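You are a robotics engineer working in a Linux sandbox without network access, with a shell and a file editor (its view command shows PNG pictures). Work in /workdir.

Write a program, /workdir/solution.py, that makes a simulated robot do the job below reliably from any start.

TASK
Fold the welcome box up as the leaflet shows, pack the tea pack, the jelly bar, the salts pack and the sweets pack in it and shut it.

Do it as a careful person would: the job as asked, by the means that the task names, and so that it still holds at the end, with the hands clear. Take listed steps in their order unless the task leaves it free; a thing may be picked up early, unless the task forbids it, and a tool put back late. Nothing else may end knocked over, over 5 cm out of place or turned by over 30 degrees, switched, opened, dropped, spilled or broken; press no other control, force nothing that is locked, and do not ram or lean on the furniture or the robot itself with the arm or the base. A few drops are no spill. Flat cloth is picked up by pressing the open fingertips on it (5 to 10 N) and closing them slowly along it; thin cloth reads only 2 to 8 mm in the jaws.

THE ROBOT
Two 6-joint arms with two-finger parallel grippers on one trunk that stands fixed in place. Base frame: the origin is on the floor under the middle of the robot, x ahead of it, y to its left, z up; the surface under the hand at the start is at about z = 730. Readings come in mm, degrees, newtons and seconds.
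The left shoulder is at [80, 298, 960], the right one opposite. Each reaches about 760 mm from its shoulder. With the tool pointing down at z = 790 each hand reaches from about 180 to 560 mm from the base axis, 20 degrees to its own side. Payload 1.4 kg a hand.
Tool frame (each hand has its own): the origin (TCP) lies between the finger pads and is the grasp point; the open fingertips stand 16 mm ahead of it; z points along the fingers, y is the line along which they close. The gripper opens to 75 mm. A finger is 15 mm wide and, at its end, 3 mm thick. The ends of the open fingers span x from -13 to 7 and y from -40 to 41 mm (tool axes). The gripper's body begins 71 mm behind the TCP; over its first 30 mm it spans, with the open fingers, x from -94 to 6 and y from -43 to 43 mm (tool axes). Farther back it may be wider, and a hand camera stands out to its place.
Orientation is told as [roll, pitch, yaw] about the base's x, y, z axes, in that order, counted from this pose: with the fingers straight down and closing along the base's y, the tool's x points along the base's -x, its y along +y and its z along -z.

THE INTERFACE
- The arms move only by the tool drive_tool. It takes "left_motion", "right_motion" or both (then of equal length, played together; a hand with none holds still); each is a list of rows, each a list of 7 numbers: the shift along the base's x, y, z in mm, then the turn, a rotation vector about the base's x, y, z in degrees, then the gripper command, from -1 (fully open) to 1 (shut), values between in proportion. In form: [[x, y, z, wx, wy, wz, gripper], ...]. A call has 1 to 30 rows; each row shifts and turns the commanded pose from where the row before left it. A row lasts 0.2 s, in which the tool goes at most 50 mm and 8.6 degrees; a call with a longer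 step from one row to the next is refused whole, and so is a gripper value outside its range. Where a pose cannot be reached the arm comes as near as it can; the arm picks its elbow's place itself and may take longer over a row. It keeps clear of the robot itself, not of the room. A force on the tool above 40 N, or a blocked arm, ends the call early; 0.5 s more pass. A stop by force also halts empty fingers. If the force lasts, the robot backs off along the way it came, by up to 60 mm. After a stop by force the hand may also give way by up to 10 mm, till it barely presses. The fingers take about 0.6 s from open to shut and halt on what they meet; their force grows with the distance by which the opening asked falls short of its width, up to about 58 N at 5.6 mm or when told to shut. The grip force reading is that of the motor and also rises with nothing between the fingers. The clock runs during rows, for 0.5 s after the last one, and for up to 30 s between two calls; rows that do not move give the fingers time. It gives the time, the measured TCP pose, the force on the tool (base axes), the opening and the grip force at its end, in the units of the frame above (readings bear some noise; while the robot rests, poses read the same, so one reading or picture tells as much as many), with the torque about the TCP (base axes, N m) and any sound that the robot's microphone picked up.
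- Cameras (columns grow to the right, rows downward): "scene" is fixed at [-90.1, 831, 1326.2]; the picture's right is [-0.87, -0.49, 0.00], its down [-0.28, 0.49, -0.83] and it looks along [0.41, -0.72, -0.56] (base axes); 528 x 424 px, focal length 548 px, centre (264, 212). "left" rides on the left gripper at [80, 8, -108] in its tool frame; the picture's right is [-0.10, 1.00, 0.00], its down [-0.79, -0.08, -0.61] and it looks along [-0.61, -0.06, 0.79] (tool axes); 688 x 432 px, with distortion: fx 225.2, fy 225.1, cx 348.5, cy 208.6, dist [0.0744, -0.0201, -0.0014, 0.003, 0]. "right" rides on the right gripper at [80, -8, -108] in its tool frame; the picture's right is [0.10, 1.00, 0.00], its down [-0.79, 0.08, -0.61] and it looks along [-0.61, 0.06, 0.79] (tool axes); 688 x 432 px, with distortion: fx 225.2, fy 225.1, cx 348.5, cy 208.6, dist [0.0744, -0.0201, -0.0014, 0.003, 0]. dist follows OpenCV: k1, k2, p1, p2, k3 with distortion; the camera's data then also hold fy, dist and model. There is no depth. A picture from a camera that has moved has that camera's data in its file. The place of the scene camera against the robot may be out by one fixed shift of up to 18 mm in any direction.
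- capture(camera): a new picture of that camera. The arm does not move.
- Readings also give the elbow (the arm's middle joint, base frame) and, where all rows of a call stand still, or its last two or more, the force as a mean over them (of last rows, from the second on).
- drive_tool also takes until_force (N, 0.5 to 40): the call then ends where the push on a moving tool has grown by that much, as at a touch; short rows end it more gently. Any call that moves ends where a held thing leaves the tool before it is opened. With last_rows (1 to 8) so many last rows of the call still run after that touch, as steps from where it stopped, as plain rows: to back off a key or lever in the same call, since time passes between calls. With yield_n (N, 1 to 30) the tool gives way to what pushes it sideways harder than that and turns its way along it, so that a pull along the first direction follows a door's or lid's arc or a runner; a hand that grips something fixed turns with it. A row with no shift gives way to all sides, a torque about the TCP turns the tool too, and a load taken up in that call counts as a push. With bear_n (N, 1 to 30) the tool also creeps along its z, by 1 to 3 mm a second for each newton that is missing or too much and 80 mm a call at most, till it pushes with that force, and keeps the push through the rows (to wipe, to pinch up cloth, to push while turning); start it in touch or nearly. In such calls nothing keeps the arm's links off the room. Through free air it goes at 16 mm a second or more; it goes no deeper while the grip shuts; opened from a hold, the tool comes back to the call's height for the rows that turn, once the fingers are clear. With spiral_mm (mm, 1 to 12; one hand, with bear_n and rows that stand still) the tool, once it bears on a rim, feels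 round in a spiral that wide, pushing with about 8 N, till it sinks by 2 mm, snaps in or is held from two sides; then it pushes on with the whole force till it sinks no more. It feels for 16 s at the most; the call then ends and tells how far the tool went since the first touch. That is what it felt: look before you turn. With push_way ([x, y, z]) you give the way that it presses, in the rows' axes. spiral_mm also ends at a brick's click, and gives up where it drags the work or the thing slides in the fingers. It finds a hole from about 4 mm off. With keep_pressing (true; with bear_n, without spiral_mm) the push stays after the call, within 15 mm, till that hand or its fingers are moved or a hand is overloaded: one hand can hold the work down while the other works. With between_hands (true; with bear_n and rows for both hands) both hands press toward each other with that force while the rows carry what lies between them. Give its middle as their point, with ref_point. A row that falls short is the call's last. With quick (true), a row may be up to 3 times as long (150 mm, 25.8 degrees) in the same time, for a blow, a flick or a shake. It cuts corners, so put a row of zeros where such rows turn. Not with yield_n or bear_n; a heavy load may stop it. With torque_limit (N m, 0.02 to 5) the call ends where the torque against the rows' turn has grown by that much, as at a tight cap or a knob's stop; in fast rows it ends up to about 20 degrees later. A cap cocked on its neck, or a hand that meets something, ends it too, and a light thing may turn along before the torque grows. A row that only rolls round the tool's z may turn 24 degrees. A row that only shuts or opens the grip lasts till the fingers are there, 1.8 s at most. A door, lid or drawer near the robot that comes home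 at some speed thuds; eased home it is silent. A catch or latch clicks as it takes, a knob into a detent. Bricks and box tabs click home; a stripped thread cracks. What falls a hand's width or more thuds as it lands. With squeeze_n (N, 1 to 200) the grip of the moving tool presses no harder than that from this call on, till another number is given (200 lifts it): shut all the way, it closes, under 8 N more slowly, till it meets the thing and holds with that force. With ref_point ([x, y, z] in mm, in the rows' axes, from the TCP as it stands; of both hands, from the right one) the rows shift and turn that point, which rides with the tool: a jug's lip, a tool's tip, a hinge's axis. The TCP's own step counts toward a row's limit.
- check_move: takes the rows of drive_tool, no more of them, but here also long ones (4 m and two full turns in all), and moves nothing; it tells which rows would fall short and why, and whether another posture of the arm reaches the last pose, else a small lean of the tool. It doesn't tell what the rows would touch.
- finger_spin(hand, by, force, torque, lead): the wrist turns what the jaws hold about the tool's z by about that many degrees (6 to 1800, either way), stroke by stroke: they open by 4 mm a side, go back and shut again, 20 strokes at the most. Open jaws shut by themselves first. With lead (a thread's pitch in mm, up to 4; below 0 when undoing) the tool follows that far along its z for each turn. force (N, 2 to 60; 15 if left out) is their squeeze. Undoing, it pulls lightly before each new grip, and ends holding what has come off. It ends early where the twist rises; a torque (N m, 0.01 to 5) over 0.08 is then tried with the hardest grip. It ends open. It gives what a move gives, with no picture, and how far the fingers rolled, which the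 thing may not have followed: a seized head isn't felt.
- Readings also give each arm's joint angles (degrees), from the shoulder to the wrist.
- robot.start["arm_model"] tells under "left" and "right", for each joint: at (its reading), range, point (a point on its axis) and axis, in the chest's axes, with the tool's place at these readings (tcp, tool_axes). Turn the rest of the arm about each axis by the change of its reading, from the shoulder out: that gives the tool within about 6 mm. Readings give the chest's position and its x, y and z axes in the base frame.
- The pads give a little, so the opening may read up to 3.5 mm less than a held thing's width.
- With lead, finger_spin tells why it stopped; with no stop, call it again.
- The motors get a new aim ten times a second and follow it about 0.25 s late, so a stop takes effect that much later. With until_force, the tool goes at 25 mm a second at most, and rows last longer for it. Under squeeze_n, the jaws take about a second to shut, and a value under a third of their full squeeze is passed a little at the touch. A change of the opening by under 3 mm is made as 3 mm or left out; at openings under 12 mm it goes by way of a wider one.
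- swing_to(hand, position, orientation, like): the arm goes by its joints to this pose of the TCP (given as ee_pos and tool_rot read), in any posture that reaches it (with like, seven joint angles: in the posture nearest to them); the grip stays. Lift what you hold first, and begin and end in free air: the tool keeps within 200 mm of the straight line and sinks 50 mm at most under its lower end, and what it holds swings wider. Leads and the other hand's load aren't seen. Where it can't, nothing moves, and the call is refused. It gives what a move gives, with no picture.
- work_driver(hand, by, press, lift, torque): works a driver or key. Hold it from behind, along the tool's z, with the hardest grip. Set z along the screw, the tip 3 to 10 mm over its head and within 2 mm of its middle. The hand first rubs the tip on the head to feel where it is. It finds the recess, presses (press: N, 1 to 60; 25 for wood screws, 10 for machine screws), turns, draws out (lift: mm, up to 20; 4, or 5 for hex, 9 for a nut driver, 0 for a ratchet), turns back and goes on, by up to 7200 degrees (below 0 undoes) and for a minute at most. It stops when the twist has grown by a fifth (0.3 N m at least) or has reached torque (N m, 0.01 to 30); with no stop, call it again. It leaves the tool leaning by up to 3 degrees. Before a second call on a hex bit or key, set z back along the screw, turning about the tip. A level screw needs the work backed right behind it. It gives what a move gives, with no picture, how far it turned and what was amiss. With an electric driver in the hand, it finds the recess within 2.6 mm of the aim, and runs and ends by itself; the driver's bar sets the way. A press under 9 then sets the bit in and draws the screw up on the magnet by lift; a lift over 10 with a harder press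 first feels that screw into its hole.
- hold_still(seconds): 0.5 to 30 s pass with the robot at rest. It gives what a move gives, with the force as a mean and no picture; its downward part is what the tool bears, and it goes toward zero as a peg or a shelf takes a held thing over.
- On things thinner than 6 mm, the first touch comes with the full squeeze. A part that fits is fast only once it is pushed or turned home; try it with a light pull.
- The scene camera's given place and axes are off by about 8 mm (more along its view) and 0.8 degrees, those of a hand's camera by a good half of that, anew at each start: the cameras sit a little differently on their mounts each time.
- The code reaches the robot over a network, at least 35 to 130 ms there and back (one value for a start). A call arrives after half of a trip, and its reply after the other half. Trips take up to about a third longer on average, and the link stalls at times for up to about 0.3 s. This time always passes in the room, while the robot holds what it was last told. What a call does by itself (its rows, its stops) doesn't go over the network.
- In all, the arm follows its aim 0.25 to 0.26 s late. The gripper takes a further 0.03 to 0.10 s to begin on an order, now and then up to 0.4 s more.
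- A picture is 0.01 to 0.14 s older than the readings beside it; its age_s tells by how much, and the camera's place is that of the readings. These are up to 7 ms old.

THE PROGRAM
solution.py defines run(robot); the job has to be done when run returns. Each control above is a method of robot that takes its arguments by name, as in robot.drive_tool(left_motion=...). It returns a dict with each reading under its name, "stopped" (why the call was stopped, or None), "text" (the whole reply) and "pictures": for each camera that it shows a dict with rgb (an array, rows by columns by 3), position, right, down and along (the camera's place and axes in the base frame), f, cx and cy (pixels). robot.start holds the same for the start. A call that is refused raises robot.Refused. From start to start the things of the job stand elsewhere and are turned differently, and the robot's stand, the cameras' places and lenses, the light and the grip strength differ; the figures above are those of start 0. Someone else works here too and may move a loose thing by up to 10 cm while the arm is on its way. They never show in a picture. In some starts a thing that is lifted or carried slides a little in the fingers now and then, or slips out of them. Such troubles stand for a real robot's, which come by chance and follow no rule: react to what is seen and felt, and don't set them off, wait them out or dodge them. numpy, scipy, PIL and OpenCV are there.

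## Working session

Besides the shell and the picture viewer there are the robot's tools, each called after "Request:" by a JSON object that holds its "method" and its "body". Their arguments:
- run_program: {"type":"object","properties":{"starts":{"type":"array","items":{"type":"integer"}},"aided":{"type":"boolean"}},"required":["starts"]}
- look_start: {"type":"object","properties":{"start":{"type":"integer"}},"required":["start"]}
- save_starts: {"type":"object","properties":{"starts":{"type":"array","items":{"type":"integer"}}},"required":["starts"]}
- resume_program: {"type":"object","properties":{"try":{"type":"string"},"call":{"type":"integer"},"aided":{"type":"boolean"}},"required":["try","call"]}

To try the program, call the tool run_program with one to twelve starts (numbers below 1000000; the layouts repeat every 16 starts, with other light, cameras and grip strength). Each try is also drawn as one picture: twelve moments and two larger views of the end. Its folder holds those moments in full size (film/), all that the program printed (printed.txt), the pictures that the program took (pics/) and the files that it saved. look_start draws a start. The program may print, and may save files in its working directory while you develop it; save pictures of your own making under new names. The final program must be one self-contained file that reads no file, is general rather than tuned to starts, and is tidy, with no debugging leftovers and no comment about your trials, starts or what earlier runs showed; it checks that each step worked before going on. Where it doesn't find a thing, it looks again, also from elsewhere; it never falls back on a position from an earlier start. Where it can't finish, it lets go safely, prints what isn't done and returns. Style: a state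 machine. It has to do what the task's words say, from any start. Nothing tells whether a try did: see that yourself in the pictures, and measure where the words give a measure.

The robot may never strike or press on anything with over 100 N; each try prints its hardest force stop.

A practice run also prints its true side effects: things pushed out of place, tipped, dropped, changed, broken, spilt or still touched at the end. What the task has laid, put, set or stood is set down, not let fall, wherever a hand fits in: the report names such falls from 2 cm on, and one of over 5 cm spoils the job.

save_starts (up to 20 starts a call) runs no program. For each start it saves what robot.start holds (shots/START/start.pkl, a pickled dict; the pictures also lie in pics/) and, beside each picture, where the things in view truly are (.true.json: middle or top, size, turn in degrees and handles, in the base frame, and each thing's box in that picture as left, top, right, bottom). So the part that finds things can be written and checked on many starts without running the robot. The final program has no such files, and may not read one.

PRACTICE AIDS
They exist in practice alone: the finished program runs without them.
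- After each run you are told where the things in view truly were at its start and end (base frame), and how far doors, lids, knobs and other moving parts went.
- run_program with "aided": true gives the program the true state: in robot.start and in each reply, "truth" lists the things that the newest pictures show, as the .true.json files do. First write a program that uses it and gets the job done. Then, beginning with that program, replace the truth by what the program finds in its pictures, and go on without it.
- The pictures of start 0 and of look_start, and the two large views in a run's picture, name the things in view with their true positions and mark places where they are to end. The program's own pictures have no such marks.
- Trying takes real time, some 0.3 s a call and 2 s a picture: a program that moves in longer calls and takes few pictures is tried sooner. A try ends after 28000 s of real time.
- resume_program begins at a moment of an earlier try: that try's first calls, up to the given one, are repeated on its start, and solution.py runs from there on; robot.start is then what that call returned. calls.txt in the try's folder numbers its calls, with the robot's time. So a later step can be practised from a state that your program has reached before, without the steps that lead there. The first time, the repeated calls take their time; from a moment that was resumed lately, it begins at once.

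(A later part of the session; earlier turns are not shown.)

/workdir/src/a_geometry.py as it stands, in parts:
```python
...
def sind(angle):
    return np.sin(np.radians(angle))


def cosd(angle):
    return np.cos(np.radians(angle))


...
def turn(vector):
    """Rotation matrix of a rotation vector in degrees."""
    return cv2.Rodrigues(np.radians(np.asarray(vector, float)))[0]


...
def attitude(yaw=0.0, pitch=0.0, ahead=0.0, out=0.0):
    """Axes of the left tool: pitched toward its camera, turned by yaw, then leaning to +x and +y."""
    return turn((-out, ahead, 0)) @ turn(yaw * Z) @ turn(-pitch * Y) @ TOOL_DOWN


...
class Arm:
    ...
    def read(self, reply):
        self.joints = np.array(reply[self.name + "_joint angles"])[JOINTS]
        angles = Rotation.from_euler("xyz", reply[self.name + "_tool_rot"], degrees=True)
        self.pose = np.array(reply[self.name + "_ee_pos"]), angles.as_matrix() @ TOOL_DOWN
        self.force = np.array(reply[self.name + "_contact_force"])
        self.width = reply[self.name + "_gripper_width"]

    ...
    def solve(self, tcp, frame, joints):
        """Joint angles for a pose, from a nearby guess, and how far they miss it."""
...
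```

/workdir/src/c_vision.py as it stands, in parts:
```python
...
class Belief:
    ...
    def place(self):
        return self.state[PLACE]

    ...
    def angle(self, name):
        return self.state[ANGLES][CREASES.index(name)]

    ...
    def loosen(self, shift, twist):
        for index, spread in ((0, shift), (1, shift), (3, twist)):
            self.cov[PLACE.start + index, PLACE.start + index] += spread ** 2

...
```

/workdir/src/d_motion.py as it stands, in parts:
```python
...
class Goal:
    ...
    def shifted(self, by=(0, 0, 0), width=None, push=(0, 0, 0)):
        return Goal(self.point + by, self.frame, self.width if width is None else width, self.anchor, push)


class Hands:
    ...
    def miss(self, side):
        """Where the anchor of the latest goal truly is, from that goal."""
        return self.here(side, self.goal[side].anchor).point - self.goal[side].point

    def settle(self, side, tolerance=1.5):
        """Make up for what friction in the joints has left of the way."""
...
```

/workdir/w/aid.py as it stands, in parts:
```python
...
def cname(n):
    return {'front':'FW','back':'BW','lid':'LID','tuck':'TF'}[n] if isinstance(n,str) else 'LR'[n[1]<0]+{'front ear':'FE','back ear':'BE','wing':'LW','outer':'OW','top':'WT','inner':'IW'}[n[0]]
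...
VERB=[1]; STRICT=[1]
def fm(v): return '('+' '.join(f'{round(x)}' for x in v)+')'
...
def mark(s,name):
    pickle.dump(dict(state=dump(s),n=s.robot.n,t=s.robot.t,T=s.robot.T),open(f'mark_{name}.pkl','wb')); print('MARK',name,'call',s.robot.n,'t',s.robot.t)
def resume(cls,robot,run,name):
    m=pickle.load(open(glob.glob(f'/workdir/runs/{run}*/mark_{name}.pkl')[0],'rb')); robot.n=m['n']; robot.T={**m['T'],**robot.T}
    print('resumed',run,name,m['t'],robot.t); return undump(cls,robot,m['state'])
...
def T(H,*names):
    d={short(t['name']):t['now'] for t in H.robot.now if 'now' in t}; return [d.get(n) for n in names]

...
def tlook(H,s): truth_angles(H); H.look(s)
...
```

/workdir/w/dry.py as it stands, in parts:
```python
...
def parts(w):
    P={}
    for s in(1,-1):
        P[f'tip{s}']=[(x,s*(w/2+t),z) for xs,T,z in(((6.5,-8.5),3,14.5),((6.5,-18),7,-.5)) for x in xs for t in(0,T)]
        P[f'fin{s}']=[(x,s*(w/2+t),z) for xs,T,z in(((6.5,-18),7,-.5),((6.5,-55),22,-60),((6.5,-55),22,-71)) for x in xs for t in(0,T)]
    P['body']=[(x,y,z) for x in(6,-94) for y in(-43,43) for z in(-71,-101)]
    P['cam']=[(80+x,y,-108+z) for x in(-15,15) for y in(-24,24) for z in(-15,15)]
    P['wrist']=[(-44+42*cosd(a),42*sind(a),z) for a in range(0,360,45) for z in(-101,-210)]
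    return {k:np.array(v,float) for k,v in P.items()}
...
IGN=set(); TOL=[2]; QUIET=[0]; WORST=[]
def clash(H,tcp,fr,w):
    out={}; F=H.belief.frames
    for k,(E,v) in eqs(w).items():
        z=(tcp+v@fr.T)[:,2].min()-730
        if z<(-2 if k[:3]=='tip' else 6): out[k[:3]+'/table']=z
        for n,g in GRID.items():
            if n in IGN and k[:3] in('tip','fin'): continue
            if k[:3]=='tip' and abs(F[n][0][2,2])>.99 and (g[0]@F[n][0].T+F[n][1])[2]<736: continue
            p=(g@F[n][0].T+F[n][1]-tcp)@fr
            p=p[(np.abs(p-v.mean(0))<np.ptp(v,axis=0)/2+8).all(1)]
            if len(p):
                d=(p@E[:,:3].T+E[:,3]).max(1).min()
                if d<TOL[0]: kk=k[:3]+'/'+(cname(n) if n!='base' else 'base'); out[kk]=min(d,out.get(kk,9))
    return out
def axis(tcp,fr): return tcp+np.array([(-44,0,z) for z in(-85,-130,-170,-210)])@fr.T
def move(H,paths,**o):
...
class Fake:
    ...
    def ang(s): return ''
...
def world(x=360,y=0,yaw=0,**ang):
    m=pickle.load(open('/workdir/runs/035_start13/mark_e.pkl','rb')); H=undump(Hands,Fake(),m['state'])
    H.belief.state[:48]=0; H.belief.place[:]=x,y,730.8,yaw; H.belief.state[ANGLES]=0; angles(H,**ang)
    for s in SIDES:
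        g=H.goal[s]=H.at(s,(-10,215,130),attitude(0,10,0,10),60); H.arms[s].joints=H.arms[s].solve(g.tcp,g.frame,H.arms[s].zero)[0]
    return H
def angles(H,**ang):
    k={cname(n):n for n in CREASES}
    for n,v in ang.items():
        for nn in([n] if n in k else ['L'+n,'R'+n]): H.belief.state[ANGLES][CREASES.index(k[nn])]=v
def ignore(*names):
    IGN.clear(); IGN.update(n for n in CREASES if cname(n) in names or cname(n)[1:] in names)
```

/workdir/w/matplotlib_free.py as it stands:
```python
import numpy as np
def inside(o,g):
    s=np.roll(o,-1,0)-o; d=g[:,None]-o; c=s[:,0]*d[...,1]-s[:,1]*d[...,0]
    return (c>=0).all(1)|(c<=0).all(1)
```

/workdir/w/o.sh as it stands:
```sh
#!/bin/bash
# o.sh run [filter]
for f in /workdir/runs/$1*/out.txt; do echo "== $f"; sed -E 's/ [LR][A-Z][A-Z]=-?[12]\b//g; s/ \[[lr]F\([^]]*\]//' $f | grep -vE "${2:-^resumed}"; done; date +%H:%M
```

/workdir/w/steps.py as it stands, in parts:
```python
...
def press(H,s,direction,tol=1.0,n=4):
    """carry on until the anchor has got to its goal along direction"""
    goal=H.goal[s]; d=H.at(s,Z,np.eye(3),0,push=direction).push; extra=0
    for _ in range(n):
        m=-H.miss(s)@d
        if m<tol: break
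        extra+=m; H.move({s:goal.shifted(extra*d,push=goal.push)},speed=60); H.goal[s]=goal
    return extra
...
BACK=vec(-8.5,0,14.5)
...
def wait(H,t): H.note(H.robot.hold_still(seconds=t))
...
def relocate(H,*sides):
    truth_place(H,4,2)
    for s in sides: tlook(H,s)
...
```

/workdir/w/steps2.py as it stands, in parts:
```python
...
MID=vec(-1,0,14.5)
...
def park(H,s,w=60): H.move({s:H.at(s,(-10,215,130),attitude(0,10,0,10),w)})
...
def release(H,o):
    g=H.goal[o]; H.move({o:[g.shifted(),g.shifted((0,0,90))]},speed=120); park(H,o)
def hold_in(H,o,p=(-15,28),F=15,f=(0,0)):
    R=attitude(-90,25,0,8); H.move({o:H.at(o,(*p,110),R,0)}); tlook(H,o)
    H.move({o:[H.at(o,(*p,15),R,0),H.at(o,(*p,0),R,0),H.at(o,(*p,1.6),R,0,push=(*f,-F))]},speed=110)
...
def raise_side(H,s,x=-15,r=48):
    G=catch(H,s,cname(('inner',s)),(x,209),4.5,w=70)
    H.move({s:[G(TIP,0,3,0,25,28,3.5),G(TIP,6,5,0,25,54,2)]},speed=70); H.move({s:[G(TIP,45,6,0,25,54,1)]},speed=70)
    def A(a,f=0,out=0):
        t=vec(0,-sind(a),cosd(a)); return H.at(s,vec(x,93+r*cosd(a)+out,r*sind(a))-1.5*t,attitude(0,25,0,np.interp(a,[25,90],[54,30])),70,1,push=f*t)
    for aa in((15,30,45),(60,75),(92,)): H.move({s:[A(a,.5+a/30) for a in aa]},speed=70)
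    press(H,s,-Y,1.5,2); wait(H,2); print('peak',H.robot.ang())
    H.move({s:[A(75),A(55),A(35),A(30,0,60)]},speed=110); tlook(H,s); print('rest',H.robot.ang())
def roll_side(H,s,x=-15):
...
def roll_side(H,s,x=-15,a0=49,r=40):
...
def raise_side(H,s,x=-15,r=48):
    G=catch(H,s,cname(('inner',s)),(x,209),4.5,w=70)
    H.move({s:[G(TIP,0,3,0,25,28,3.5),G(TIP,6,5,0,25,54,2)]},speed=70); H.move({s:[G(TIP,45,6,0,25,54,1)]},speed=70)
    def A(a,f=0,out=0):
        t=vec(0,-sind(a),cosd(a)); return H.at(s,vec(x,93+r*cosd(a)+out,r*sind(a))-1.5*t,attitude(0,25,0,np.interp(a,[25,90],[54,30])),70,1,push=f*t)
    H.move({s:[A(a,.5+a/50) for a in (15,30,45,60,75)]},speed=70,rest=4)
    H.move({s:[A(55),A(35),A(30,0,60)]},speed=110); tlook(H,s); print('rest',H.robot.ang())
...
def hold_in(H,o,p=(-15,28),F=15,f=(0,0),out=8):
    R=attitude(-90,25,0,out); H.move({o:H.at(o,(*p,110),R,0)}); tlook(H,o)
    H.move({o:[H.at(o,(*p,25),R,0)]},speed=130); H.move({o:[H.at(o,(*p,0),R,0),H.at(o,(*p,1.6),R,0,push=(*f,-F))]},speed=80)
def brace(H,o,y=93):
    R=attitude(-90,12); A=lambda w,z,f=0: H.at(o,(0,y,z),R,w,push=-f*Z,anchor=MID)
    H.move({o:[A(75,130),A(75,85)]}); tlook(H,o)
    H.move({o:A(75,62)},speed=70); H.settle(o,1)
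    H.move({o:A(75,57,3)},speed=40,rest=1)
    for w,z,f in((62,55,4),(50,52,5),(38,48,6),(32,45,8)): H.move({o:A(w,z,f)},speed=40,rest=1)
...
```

View /workdir/w/t.png

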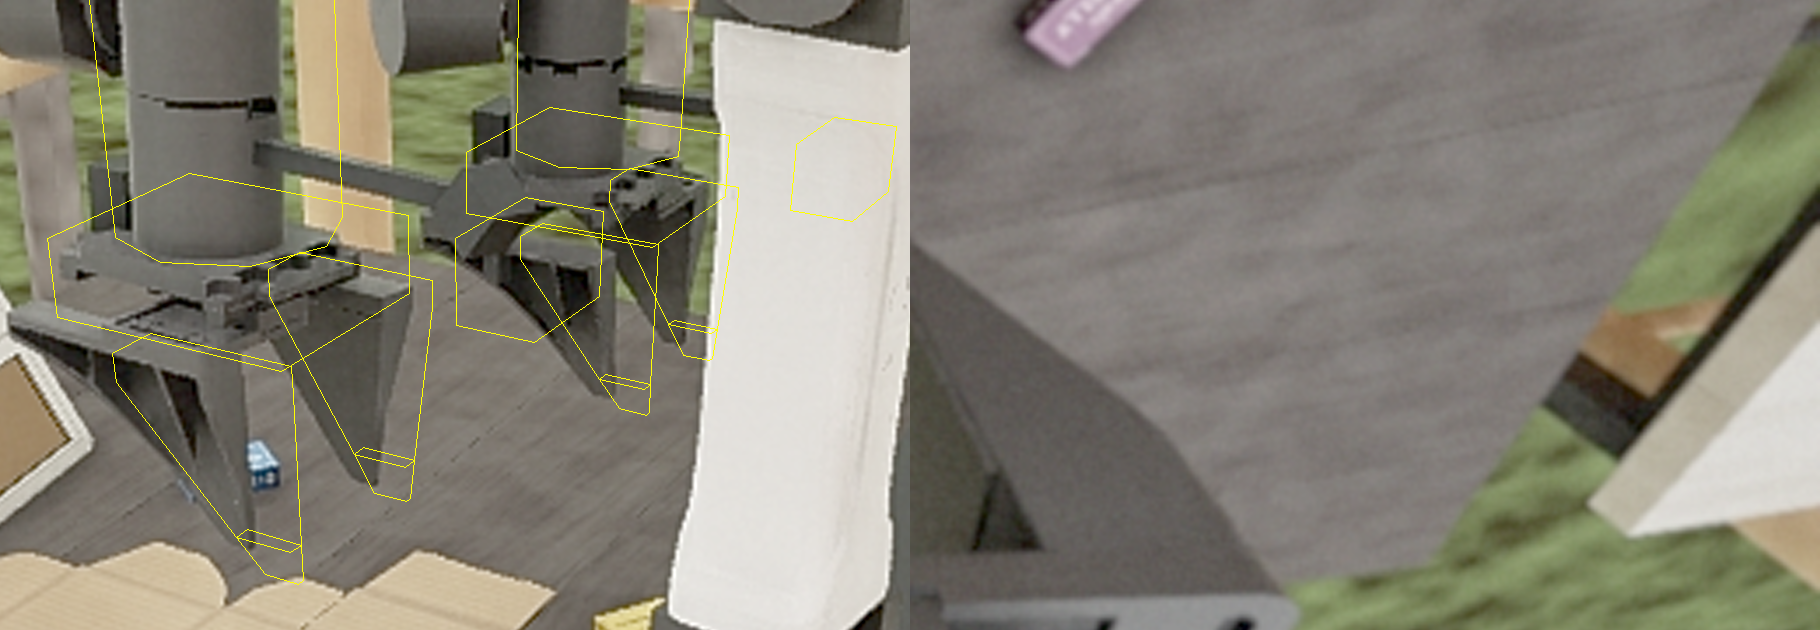

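```bash
cd /workdir/w; python - <<'EOF'
s=open('dry.py').read()
s=s.replace("""    P['body']=""","""        P[f'web{s}']=[(x,s*(w/2+t),z) for x,z in((-38,-30),(-94,-66),(-94,-71),(-38,-71)) for t in(0,8)]
    P['stalk']=[(x+a,b,z+a) for x,z in((-14,-140),(75,-125)) for a in(-5,5) for b in(-6,6)]+[(-14,0,-130)]
    P['body']=""").replace("42*cosd(a),42*sind(a)","32*cosd(a),32*sind(a)").replace("k[:3] in('tip','fin')","k[:3] in('tip','fin','web')")
open('dry.py','w').write(s)
EOF
cat > t15.py <<'EOF'
from dry import *
import itertools
H=world(360,0,0,FW=80,BW=72); s=LEFT; TOL[0]=40
def score(g,names):
    j,m=H.arms[s].solve(g.tcp,g.frame,J); mg=np.minimum(j-H.arms[s].limits[:,0],H.arms[s].limits[:,1]-j).min()
    if m>1 or mg<8: return -99,''
    c=clash(H,g.tcp,g.frame,0); c={k:v for k,v in c.items() if k[:3]!='tip' and not k.endswith('base')}
    k=min(c,key=c.get) if c else ''; return c.get(k,40),k
J=H.arms[s].joints
import dry
src=open('dry.py').read(); exec(src[src.index('def clash'):src.index('def axis')].replace('/2+8','/2+30'))
a=72; end=1; r=vec(cosd(a),0,sind(a)); n=vec(-sind(a),0,cosd(a)); ignore('LBE','LOW')
for e in(-25,30,90,146):
    angles(H,LBE=max(e,0)); out=[]
    eh=Y*cosd(e)+n*sind(e); t=n*cosd(e)-Y*sind(e)
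    for yaw,pitch,lean in itertools.product((0,-30,-60,-90),(15,25,35,45,55),(-15,0,15,30,45)):
        R=attitude(yaw,pitch,lean if yaw==-90 else 0,0 if yaw==-90 else lean)
        g=H.at(s,vec(56,90.5,.8)+28*r+38*eh-6*t,R,0,anchor=MID); v,k=score(g,0); out.append((round(v),yaw,pitch,lean,k))
    print(e,sorted(out)[::-1][:7])
EOF
python t15.py
```

```text
Traceback (most recent call last):
  File "/workdir/w/t15.py", line 18, in <module>
    g=H.at(s,vec(56,90.5,.8)+28*r+38*eh-6*t,R,0,anchor=MID); v,k=score(g,0); out.append((round(v),yaw,pitch,lean,k))
                                                       ^^^
NameError: name 'MID' is not defined
```

```bash
cd /workdir/w; sed -i 's/^import itertools/import itertools; MID=vec(-1,0,14.5)/' t15.py; python t15.py
```

```text
-25 [(9, 0, 35, 45, 'fin/BW'), (9, 0, 25, 45, 'fin/BW'), (9, 0, 15, 45, 'fin/LWT'), (9, -30, 15, 45, 'fin/LWT'), (7, 0, 35, 30, 'bod/LLW'), (5, -30, 55, -15, 'web/LLW'), (4, -30, 45, 15, 'cam/LIW')]
30 [(9, 0, 45, 45, 'fin/LWT'), (9, 0, 45, 30, 'fin/LLW'), (9, 0, 45, 15, 'fin/LLW'), (9, 0, 35, 45, 'fin/LWT'), (9, 0, 35, 30, 'fin/LLW'), (9, 0, 35, 15, 'fin/LLW'), (9, 0, 35, 0, 'fin/LLW')]
90 [(40, 0, 35, 30, ''), (40, 0, 35, 15, ''), (40, 0, 35, 0, ''), (40, -90, 45, -15, ''), (40, -90, 35, -15, ''), (9, 0, 55, 30, 'fin/LFE'), (9, 0, 55, 15, 'fin/FW')]
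146 [(9, 0, 55, 30, 'fin/FW'), (9, 0, 55, 15, 'fin/FW'), (9, 0, 55, 0, 'fin/FW'), (9, 0, 55, -15, 'fin/FW'), (9, 0, 45, 45, 'fin/BW'), (9, 0, 45, 30, 'fin/BW'), (9, 0, 45, 15, 'fin/BW')]
```

```bash
cd /workdir/w; sed -i 's/out.get(kk,9)/out.get(kk,99)/' dry.py; sed -i 's/if z<(-2 if k\[:3\]==.tip. else 6)/if z<(-2 if k[:3]=="tip" else TOL[0]+4)/' dry.py; sed -i "s/k\[:3\]!='tip' and/k[:3]!='tip' and k not in('fin\/table','fin\/LWT','fin\/LIW') and/; s/(0,-30,-60,-90),(15,25,35,45,55),(-15,0,15,30,45)/(0,-20,-40,-90),(25,32,40,48),(-15,10,20,30,40,50)/" t15.py; python t15.py
```

```text
-25 [(23, 0, 25, 50, 'bod/LIW'), (16, 0, 32, 50, 'cam/LFE'), (16, 0, 32, 40, 'cam/LFE'), (14, 0, 25, 40, 'bod/LLW'), (13, -20, 25, 40, 'cam/LIW'), (10, -20, 32, 30, 'fin/LLW'), (7, -20, 40, 20, 'web/LLW')]
30 [(29, 0, 32, 40, 'fin/LLW'), (29, 0, 25, 50, 'bod/LIW'), (29, -20, 32, 30, 'cam/LIW'), (28, -20, 25, 40, 'web/LLW'), (27, 0, 32, 50, 'bod/LIW'), (27, -40, 40, 10, 'web/LLW'), (26, 0, 25, 40, 'fin/LLW')]
90 [(40, 0, 40, 30, ''), (40, 0, 40, 20, ''), (40, 0, 40, 10, ''), (40, 0, 32, 50, ''), (40, 0, 32, 40, ''), (40, -20, 40, 10, ''), (40, -90, 40, -15, '')]
146 [(23, -20, 40, -15, 'fin/LID'), (20, 0, 40, 10, 'cam/LFE'), (20, 0, 32, 10, 'bod/LLW'), (20, -90, 25, -15, 'fin/BW'), (19, 0, 32, 20, 'bod/LLW'), (19, 0, 32, -15, 'bod/LID'), (18, -40, 48, -15, 'cam/LFE')]
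```

```bash
cd /workdir/w; cat >> steps2.py <<'EOF'
def ear(H,s,end,top=146,u=27,rad=38,hold=2):
    a=H.belief.angle('back' if end>0 else 'front'); name=cname(('back ear' if end>0 else 'front ear',s))
    r=vec(end*cosd(a),0,sind(a)); n=vec(-end*sind(a),0,cosd(a))
    def A(e,f=0,up=0,rad=rad):
        eh=Y*cosd(e)+n*sind(e); t=n*cosd(e)-Y*sind(e); p=vec(56*end,90.5,.8)+u*r+rad*eh+up*Z
        if end>0: return H.at(s,p-(3+4*abs(cosd(e)))*t,attitude(0,np.interp(e,[0,90],[28,34]),0,np.interp(e,[20,140],[46,18])),0,push=f*t,anchor=MID)
        return H.at(s,p-4*t,attitude(-90,np.interp(e,[45,100],[45,40]),np.interp(e,[0,140],[-10,14])),0,push=f*t,anchor=BACK)
    F=lambda e: .3+e/75
    H.move({s:A(-15,0,45,95)}); H.move({s:[A(-20,0,8,70),A(-25,0,4)]},speed=80)
    for ee in np.array_split(np.linspace(0,top,9),2): H.move({s:[A(e,F(e)) for e in ee]},speed=70)
    x=press(H,s,n*cosd(top)-Y*sind(top),1.5,2); wait(H,hold); pk=T(H,name,'FW','BW')
    H.move({s:[A(e) for e in np.linspace(top,top*.45,4)]+[A(top*.45,0,10,55).shifted(s*35*turn(H.belief.place[3]*Z)[:,1]+25*Z)]},speed=100); print('ear',name,'extra',round(x),'peak',pk,'rest',H.robot.ang())
def drag(H,x,y,yaw,F=4,spot=(-10,125),R=attitude(0,25,0,8)):
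    b=H.belief
    H.move({s:[H.at(s,(*spot,90),R,0),H.at(s,(*spot,25),R,0)] for s in SIDES}); H.move({s:[H.at(s,(*spot,0),R,0),H.at(s,(*spot,1),R,0,push=-F*Z)] for s in SIDES},speed=80)
    e0={s:H.miss(s) for s in SIDES}
    p0=b.place.copy(); d=vec(x,y,p0[2],yaw)-p0; paths={s:[] for s in SIDES}; st={s:H.goal[s].point for s in SIDES}
    for k in (.33,.66,1):
        b.place[:]=p0+k*d
        for s in SIDES:
            g=H.at(s,(*spot,1),R,0,push=-F*Z); u=g.point-st[s]; g.push=g.push+.45*F*u/max(np.linalg.norm(u),5); paths[s].append(g)
    H.move(paths,speed=80,rest=1); print('drag miss',[fm(H.miss(s)-e0[s]) for s in SIDES],H.robot.ang())
    g={s:H.goal[s] for s in SIDES}; H.move({s:g[s].shifted(-1.5*(H.miss(s)-e0[s])*(1,1,0),push=g[s].push) for s in SIDES},speed=80,rest=1); H.goal.update(g)
    print('drag miss',[fm(H.miss(s)-e0[s]) for s in SIDES],H.robot.ang())
    e=np.mean([H.miss(s)-e0[s] for s in SIDES],axis=0); b.place[:2]+=e[:2]; b.loosen(6,3)
    H.move({s:[H.at(s,(*spot,1),R,0),H.at(s,(spot[0],spot[1]+30,110),R,60)] for s in SIDES})
    relocate(H,*SIDES)
def side_park(H,s,z=90): H.move({s:H.at(s,(-10,215,z),attitude(0,10,0,10),70)})
EOF
cat > t13.py <<'EOF'
from dry import *
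from steps2 import *
TOL[0]=6
for x,yaw in((375,-6),(355,0)):
    print('---',x,yaw)
    H=world(x,0,yaw,FW=80,BW=69); ignore(); drag(H,x,0,yaw); park(H,LEFT); hold_in(H,RIGHT); ignore('LBE'); ear(H,LEFT,1); angles(H,LBE=83,BW=63); ignore('LFE'); ear(H,LEFT,-1); angles(H,FE=83,BE=83,FW=68)
    ignore('LOW','LWT','LIW'); side_park(H,LEFT); raise_side(H,LEFT); angles(H,LOW=36); ignore(); side_park(H,LEFT,130); release(H,RIGHT); hold_in(H,LEFT,out=0)
    ignore('ROW','RWT','RIW'); raise_side(H,RIGHT); g=H.goal[LEFT]; H.move({LEFT:[g.shifted(),g.shifted((0,0,100))]},speed=120)
    ignore('LFE','LBE');  angles(H,FW=90,BW=90,ROW=36); brace(H,LEFT); ignore('ROW','RWT','RIW','RFE','RBE')
    try: roll_side(H,RIGHT)
    except Trouble: pass
EOF
python t13.py | grep -v "^ear\|^catch\|^rest\|^drag"
```

```text
--- 375 -6
  raise_side:241 l: fin/table=7@2.0
  raise_side:241 l: fin/table=8@0.2
  raise_side:244 l: fin/table=10@0.3
  raise_side:241 r: fin/table=7@2.0
  raise_side:241 r: fin/table=8@0.2
  raise_side:244 r: fin/table=10@0.3
  brace:270 l: fin/TF=-3@1.2 fin/LID=-3@2.0 fin/LLW=-3@2.0
  brace:271 l: fin/LID=-3@0.3 fin/TF=-3@0.3 fin/LLW=-3@0.3
  brace:272 l: fin/LID=-3@1.0 fin/LLW=-3@1.0
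  brace:273 l: fin/LID=3@1.0 fin/LLW=3@1.0
pinched 
--- 355 0
  raise_side:241 l: fin/table=7@2.0
  raise_side:241 l: fin/table=8@0.2
  raise_side:244 l: fin/table=10@0.3
  raise_side:241 r: fin/table=7@2.0
  raise_side:241 r: fin/table=8@0.2
  raise_side:244 r: fin/table=10@0.3
  brace:270 l: fin/TF=-4@1.0 fin/LID=-4@2.0 fin/LLW=-4@2.0
  brace:271 l: fin/LID=-4@0.3 fin/TF=-4@0.3 fin/LLW=-4@0.3
  brace:272 l: fin/LID=-4@1.0 fin/LLW=-4@1.0
  brace:273 l: fin/LID=3@1.0 fin/LLW=3@1.0
pinched 
```

```bash
cd /workdir; cat > solution.py <<'EOF'
import sys; sys.path.insert(0,'/workdir/w')
from steps2 import *
@main
def run(robot,st):
    H=resume(Hands,robot,'033_start13','f2'); VERB[0]=0
    drag(H,360,0,0); print(H.robot.ang()); park(H,RIGHT)
    hold_in(H,LEFT); ear(H,RIGHT,1); ear(H,RIGHT,-1); park(H,RIGHT)
    release(H,LEFT); hold_in(H,RIGHT); tlook(H,LEFT); ear(H,LEFT,1); ear(H,LEFT,-1); mark(H,'e4')
    side_park(H,LEFT); raise_side(H,LEFT); side_park(H,LEFT,130)
    release(H,RIGHT); hold_in(H,LEFT,out=0); raise_side(H,RIGHT); mark(H,'r2'); VERB[0]=1
    g=H.goal[LEFT]; H.move({LEFT:[g.shifted(),g.shifted((0,0,100))]},speed=120)
    brace(H,LEFT); mark(H,'b'); roll_side(H,RIGHT); mark(H,'s2')
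EOF
```

```text
(no output)
```

Request:
{"method": "resume_program", "body": {"try": "033_start13", "call": 87, "aided": true}}

```text
start 13: the program ran to its end; ended at 307 s after 89 calls; force stops 0; side effects: welcome box left front ear is still touched; welcome box left back ear is still touched; welcome box right inner is still touched; picture: runs/043_start13/film.png
truly, at the start (base frame, mm): welcome box middle [361.0, -5.0, 731.0], turned -91.0 degrees; tea pack middle [442.0, 287.0, 738.0], turned -10.0 degrees; welcome box inside top [365.0, -6.0, 732.0], turned -91.0 degrees; jelly bar middle [342.0, 247.0, 738.0], turned -78.0 degrees; salts pack middle [350.0, -344.0, 738.0], turned 119.0 degrees; sweets pack middle [513.0, -325.0, 738.0], turned 50.0 degrees; welcome box right wall top middle [358.0, -158.0, 731.0], turned to 0.0 degrees (shut 90.0, open 0.0); welcome box right outer wall middle [359.0, -127.0, 731.0], turned to -0.0 degrees (shut 90.0, open 0.0); welcome box right inner wall middle [358.0, -189.0, 731.0], turned to 0.0 degrees (shut 90.0, open 0.0); welcome box right back ear middle [442.0, -122.0, 731.0], turned to 0.0 degrees (shut 90.0, open 0.0); welcome box right front ear middle [276.0, -120.0, 731.0], turned to -0.0 degrees (shut 90.0, open 0.0); welcome box left front ear middle [280.0, 111.0, 731.0], turned to -0.0 degrees (shut 90.0, open 0.0); welcome box left outer wall middle [363.0, 116.0, 731.0], turned to -0.0 degrees (shut 90.0, open 0.0); welcome box left wall top middle [363.0, 147.0, 731.0], turned to 0.0 degrees (shut 90.0, open 0.0); welcome box left inner wall middle [364.0, 178.0, 731.0], turned to 0.0 degrees (shut 90.0, open 0.0); welcome box back wall middle [445.0, -7.0, 731.0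], turned to -0.0 degrees (shut 90.0, open 0.0)
truly, at the end (base frame, mm): welcome box middle [365.0, -11.0, 731.0], turned -100.0 degrees; tea pack middle [453.0, 377.0, 738.0], turned -11.0 degrees; welcome box inside top [369.0, -12.0, 732.0], turned -100.0 degrees; jelly bar middle [342.0, 379.0, 738.0], turned -78.0 degrees; sweets pack middle [513.0, -325.0, 738.0], turned 50.0 degrees; welcome box right inner wall middle [353.0, -76.0, 780.0], turned to 94.1 degrees (shut 90.0, open 0.0); welcome box right wall top middle [349.0, -102.0, 790.0], turned to 21.3 degrees (shut 90.0, open 0.0); welcome box left back ear middle [428.0, 83.0, 763.0], turned to 58.4 degrees (shut 90.0, open 0.0); welcome box left front ear middle [351.0, 93.0, 757.0], turned to 68.2 degrees (shut 90.0, open 0.0); welcome box left outer wall middle [387.0, 109.0, 731.0], turned to 0.4 degrees (shut 90.0, open 0.0); welcome box right outer wall middle [348.0, -103.0, 760.0], turned to 90.4 degrees (shut 90.0, open 0.0); welcome box left wall top middle [392.0, 139.0, 731.0], turned to 0.9 degrees (shut 90.0, open 0.0); welcome box right back ear middle [391.0, -107.0, 765.0], turned to 91.7 degrees (shut 90.0, open 0.0); welcome box right front ear middle [319.0, -95.0, 757.0], turned to 90.1 degrees (shut 90.0, open 0.0); welcome box front wall middle [311.0, -1.0, 759.0], turned to 91.8 degrees (shut 90.0, open 0.0); welcome box left inner wall middle [397.0, 169.0, 733.0], turned to 1.0 degrees (shut 90.0, open 0.0)
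truly, parts that move: welcome box right wall top turns from 90 (shut) to 0 (open) degrees: 0 at the start, 0 to 43.5 on the way, 21.3 at the end; welcome box right outer wall turns from 90 (shut) to 0 (open) degrees: -0 at the start, -0 to 90.5 on the way, 90.4 at the end; welcome box right inner wall turns from 90 (shut) to 0 (open) degrees: 0 at the start, -0.1 to 94.1 on the way, 94.1 at the end; welcome box right back ear turns from 90 (shut) to 0 (open) degrees: 0 at the start, 0 to 146.1 on the way, 91.7 at the end; welcome box right front ear turns from 90 (shut) to 0 (open) degrees: -0 at the start, -0 to 142.9 on the way, 90.1 at the end; welcome box left front ear turns from 90 (shut) to 0 (open) degrees: -0 at the start, -1.1 to 144.6 on the way, 68.2 at the end; welcome box left outer wall turns from 90 (shut) to 0 (open) degrees: -0 at the start, -0 to 75.4 on the way, 0.4 at the end; welcome box left wall top turns from 90 (shut) to 0 (open) degrees: 0 at the start, 0 to 6.6 on the way, 0.9 at the end
```

```bash
cd /workdir; w/o.sh 043
```

```text
== /workdir/runs/043_start13/out.txt
drag miss ['(3 0 2)', '(2 2 0)'] B(379 -4 0)-8 RFE=10 RBE=11
drag miss ['(-1 0 2)', '(1 1 0)'] B(376 -3 0)-7 RFE=10 RBE=11
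B(376 -6 0)-7 RFE=10 RLW=-18 RBE=11
ear RBE extra 0 peak [146.1, 81.8, 59.8] rest B(376 -6 0)-7 FW=82 RBE=82 BW=60 RFE=10
ear RFE extra 0 peak [142.9, 71.7, 59.8] rest B(376 -6 0)-7 FW=72 RFE=80 BW=60 RBE=82
ear LBE extra 0 peak [145.1, 71.7, 57.2] rest B(376 -6 0)-7 FW=72 RFE=80 RBE=82 LBE=81 BW=58
ear LFE extra 0 peak [144.6, 68.6, 57.7] rest B(376 -6 0)-7 FW=69 RFE=80 LFE=81 RBE=82 BW=58 LBE=81
MARK e4 call 131 t 237.9
catch LIW 8.2 6.6
rest B(376 -6 0)-7 FW=69 RFE=80 LOW=35 RBE=82 BW=58 LFE=81 LBE=81
catch RIW 6.2 6.0
rest B(376 -5 0)-7 FW=69 LFE=81 LOW=35 ROW=37 LBE=81 BW=58 RFE=80
MARK r2 call 157 t 283.1
158 l(-16 29 100) e(0 2 -1) F(0 0 0) B(376 -5 0)-7 ROW=36 RFE=80 FW=69 LFE=81 RBE=82 LBE=81 BW=58 LOW=35
159 l(-2 95 88) e(-1 2 3) F(1 -1 0) B(376 -5 0)-7 LFE=81 LBE=81 ROW=36 LOW=35 RFE=80
160  look l 160/211 d (0 -1 0) P (375 -4 731 -6) FW~69 BW~58 LFE~81 LBE~81 LOW~36 RFE~80 RBE~82 RLW~-18 ROW~37 | B(376 -5 0)-7 LFE=81 LBE=81 ROW=36 LOW=35 RFE=80
161 l(-1 94 65) e(-1 1 3) F(0 0 0) B(376 -5 0)-7 LFE=81 LOW=35 LBE=81 ROW=36 RFE=80 RBE=82
162 l(0 93 63) e(-1 1 4) F(0 1 1) B(376 -5 0)-7 LFE=81 LOW=35 LBE=81 ROW=36 RFE=80
163 l(-5 96 60) e(-4 4 3) F(-1 2 4) B(376 -6 0)-7 LFE=81 LOW=35 LBE=77 ROW=36 RFE=80
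164 l(-5 97 57) e(-4 5 2) F(1 0 5) w61.9 B(376 -7 0)-8 LFE=78 LOW=35 LBE=72 ROW=36 RFE=80
165 l(-4 99 54) e(-3 6 2) F(1 1 6) w49.4 B(376 -7 0)-8 LFE=75 LOW=35 LBE=69 ROW=36 RFE=80
166 l(-3 99 48) e(-2 6 0) F(0 0 4) w38.4 B(366 -11 5)-11/3 LFE=70 LBE=61 LOW=16 ROW=33 RBE=82 RFE=81
167 l(-3 100 42) e(-2 7 -3) F(0 1 7) w32.4 B(365 -11 6)-10/3 LBE=61 LFE=70 LOW=4 ROW=32 RBE=82 RFE=87
MARK b call 167 t 295.2
168 r(-14 221 46) e(0 -1 1) F(-1 0 0) B(365 -11 5)-10/3 LBE=61 LFE=70 LOW=3 ROW=32 FW=91
169 r(-15 187 53) e(0 1 0) F(1 0 0) B(365 -11 5)-10/3 LBE=61 LFE=70 LOW=3 ROW=32 RBE=82
170 r(-18 91 107) e(-3 0 -1) F(0 0 -1) B(365 -11 6)-10/4 RIW=3 RWT=4 LBE=61 LFE=70 LOW=4 ROW=90 RFE=90 RBE=89
171 r(-18 71 104) e(-3 0 0) F(-1 -1 1) w10.1 B(365 -11 6)-10/4 RIW=14 RWT=19 LBE=61 LFE=70 LOW=4 ROW=90 RFE=90 RBE=92
172 r(-17 61 90) e(-2 -5 -5) F(0 -3 2) w25.2 B(365 -11 1)-10/1 RIW=13 RWT=42 LBE=59 LFE=68 ROW=90 RFE=90 RBE=96
173 r(-17 46 90) e(-2 2 6) F(-1 -3 8) w44.9 B(365 -11 0)-10 RIW=43 RWT=44 LBE=58 LFE=68 ROW=90 RFE=90 RBE=96
174 r(-13 32 86) e(3 11 15) F(-2 -1 7) w54.7 B(365 -11 0)-10 RIW=81 RWT=28 LBE=58 LFE=68 ROW=90 RBE=93 RFE=90
175 r(-12 28 75) e(5 13 17) F(-4 0 10) w54.7 B(365 -11 0)-10 RIW=90 RWT=24 LBE=58 LFE=68 ROW=90 RBE=92 RFE=90
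176 r(-9 31 63) e(8 16 18) F(-2 1 10) w47.3 B(365 -11 0)-10 RIW=94 RWT=21 LBE=58 LFE=68 ROW=90 RBE=92 RFE=90 FW=92
Trouble jam []
12:57
```

```bash
cd /workdir/w; cat >> steps2.py <<'EOF'
def nudge_back(H,s,top=97):
    a0=H.belief.angle('back')
    def A(a,up=0):
        return H.at(s,vec(56+219*cosd(a),45,219*sind(a)+up),attitude(-90,25,np.interp(a,[50,95],[-32,-8])),70,1,anchor=vec(0,0,-10))
    H.move({s:[H.at(s,(0,130,260),attitude(-90,25,-10),70),A(90,45),A(a0,50),A(a0-7,25),A(a0-7)]})
    H.move({s:[A(a) for a in np.linspace(a0,top,4)]},speed=130,rest=1)
    H.move({s:[A(80),A(78,50),H.at(s,(0,170,260),attitude(-90,25,-10),70)]}); print('nudge',H.robot.ang())
def straddle(H,o,y=28,F=15,out=0):
    R=attitude(-90,25,6,out); A=lambda x,z,f=0: H.at(o,(x,y,z),R,75,1,push=-f*Z)
    H.move({o:A(-20,110)}); tlook(H,o)
    H.move({o:[A(-20,22),A(14,12)]},speed=110); H.settle(o,1); H.move({o:[A(14,0),A(14,1.6,F)]},speed=80)
EOF
cat > t13.py <<'EOF'
from dry import *
from steps2 import *
TOL[0]=6
for x,yaw in((385,-8),(385,8),(345,0)):
    print('---',x,yaw)
    H=world(x,0,yaw,FW=69,BW=58,FE=82,BE=82,OW=36); ignore('TF'); straddle(H,LEFT); angles(H,FW=90); nudge_back(H,RIGHT); angles(H,BW=82); side_park(H,RIGHT,130)
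EOF
python t13.py | grep -v "^ear\|^catch\|^rest\|^drag"
```

```text
--- 385 -8
  straddle:324 l: tip/FW=-3@1.8 fin/FW=-3@1.8
  straddle:324 l: tip/FW=-2@1.0 fin/FW=-1@1.0
  nudge_back:318 r: tip/LID=-3@5.0 fin/LID=-3@5.0
  nudge_back:319 r: tip/LID=-2@0.3
nudge 
--- 385 8
  straddle:324 l: tip/FW=-3@1.8 fin/FW=-3@1.8
  straddle:324 l: tip/FW=-2@1.0 fin/FW=-1@1.0
  nudge_back:318 r: tip/LID=-3@5.0 fin/LID=-3@5.0
  nudge_back:319 r: tip/LID=-2@0.3
nudge 
--- 345 0
  straddle:324 l: tip/FW=-3@1.8 fin/FW=-3@1.8
  straddle:324 l: tip/FW=-2@1.0 fin/FW=-1@1.0
  nudge_back:318 r: tip/LID=-3@5.0 fin/LID=-3@5.0
  nudge_back:319 r: tip/LID=-2@0.3
nudge 
```

```bash
cd /workdir; ls; ls w src; wc -l w/*.py src/*.py; cat solution.py
```

```text
pics
runs
shots
solution.py
src
start0
w
src:
a_geometry.py
b_carton.py
c_vision.py
d_motion.py

w:
__pycache__
aid.py
cal.pkl
dev.py
dry.py
film.py
fit3.pkl
geo.py
leaf.png
lib.py
matplotlib_free.py
o.sh
scenes0.png
scenes1.png
sh.py
sheet.py
show.sh
steps.py
steps2.py
summ.py
t.png
t1.py
t10.py
t11.py
t12.py
t13.py
t14.py
t15.py
t2.png
t2.py
t3.py
t4.py
t5.py
t6.py
t7.py
t8.py
t9.py
vis0.py
    93 w/aid.py
   102 w/dev.py
    87 w/dry.py
     6 w/film.py
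    17 w/geo.py
    16 w/lib.py
     4 w/matplotlib_free.py
    11 w/sh.py
    13 w/sheet.py
   171 w/steps.py
   324 w/steps2.py
    10 w/summ.py
    13 w/t1.py
    13 w/t10.py
    11 w/t11.py
    21 w/t12.py
     6 w/t13.py
    13 w/t14.py
    19 w/t15.py
    16 w/t2.py
    17 w/t3.py
    19 w/t4.py
    22 w/t5.py
    33 w/t6.py
    20 w/t7.py
    24 w/t8.py
    17 w/t9.py
    82 w/vis0.py
   106 src/a_geometry.py
   110 src/b_carton.py
   287 src/c_vision.py
   158 src/d_motion.py
  1861 total
import sys; sys.path.insert(0,'/workdir/w')
from steps2 import *
@main
def run(robot,st):
    H=resume(Hands,robot,'033_start13','f2'); VERB[0]=0
    drag(H,360,0,0); print(H.robot.ang()); park(H,RIGHT)
    hold_in(H,LEFT); ear(H,RIGHT,1); ear(H,RIGHT,-1); park(H,RIGHT)
    release(H,LEFT); hold_in(H,RIGHT); tlook(H,LEFT); ear(H,LEFT,1); ear(H,LEFT,-1); mark(H,'e4')
    side_park(H,LEFT); raise_side(H,LEFT); side_park(H,LEFT,130)
    release(H,RIGHT); hold_in(H,LEFT,out=0); raise_side(H,RIGHT); mark(H,'r2'); VERB[0]=1
    g=H.goal[LEFT]; H.move({LEFT:[g.shifted(),g.shifted((0,0,100))]},speed=120)
    brace(H,LEFT); mark(H,'b'); roll_side(H,RIGHT); mark(H,'s2')
```

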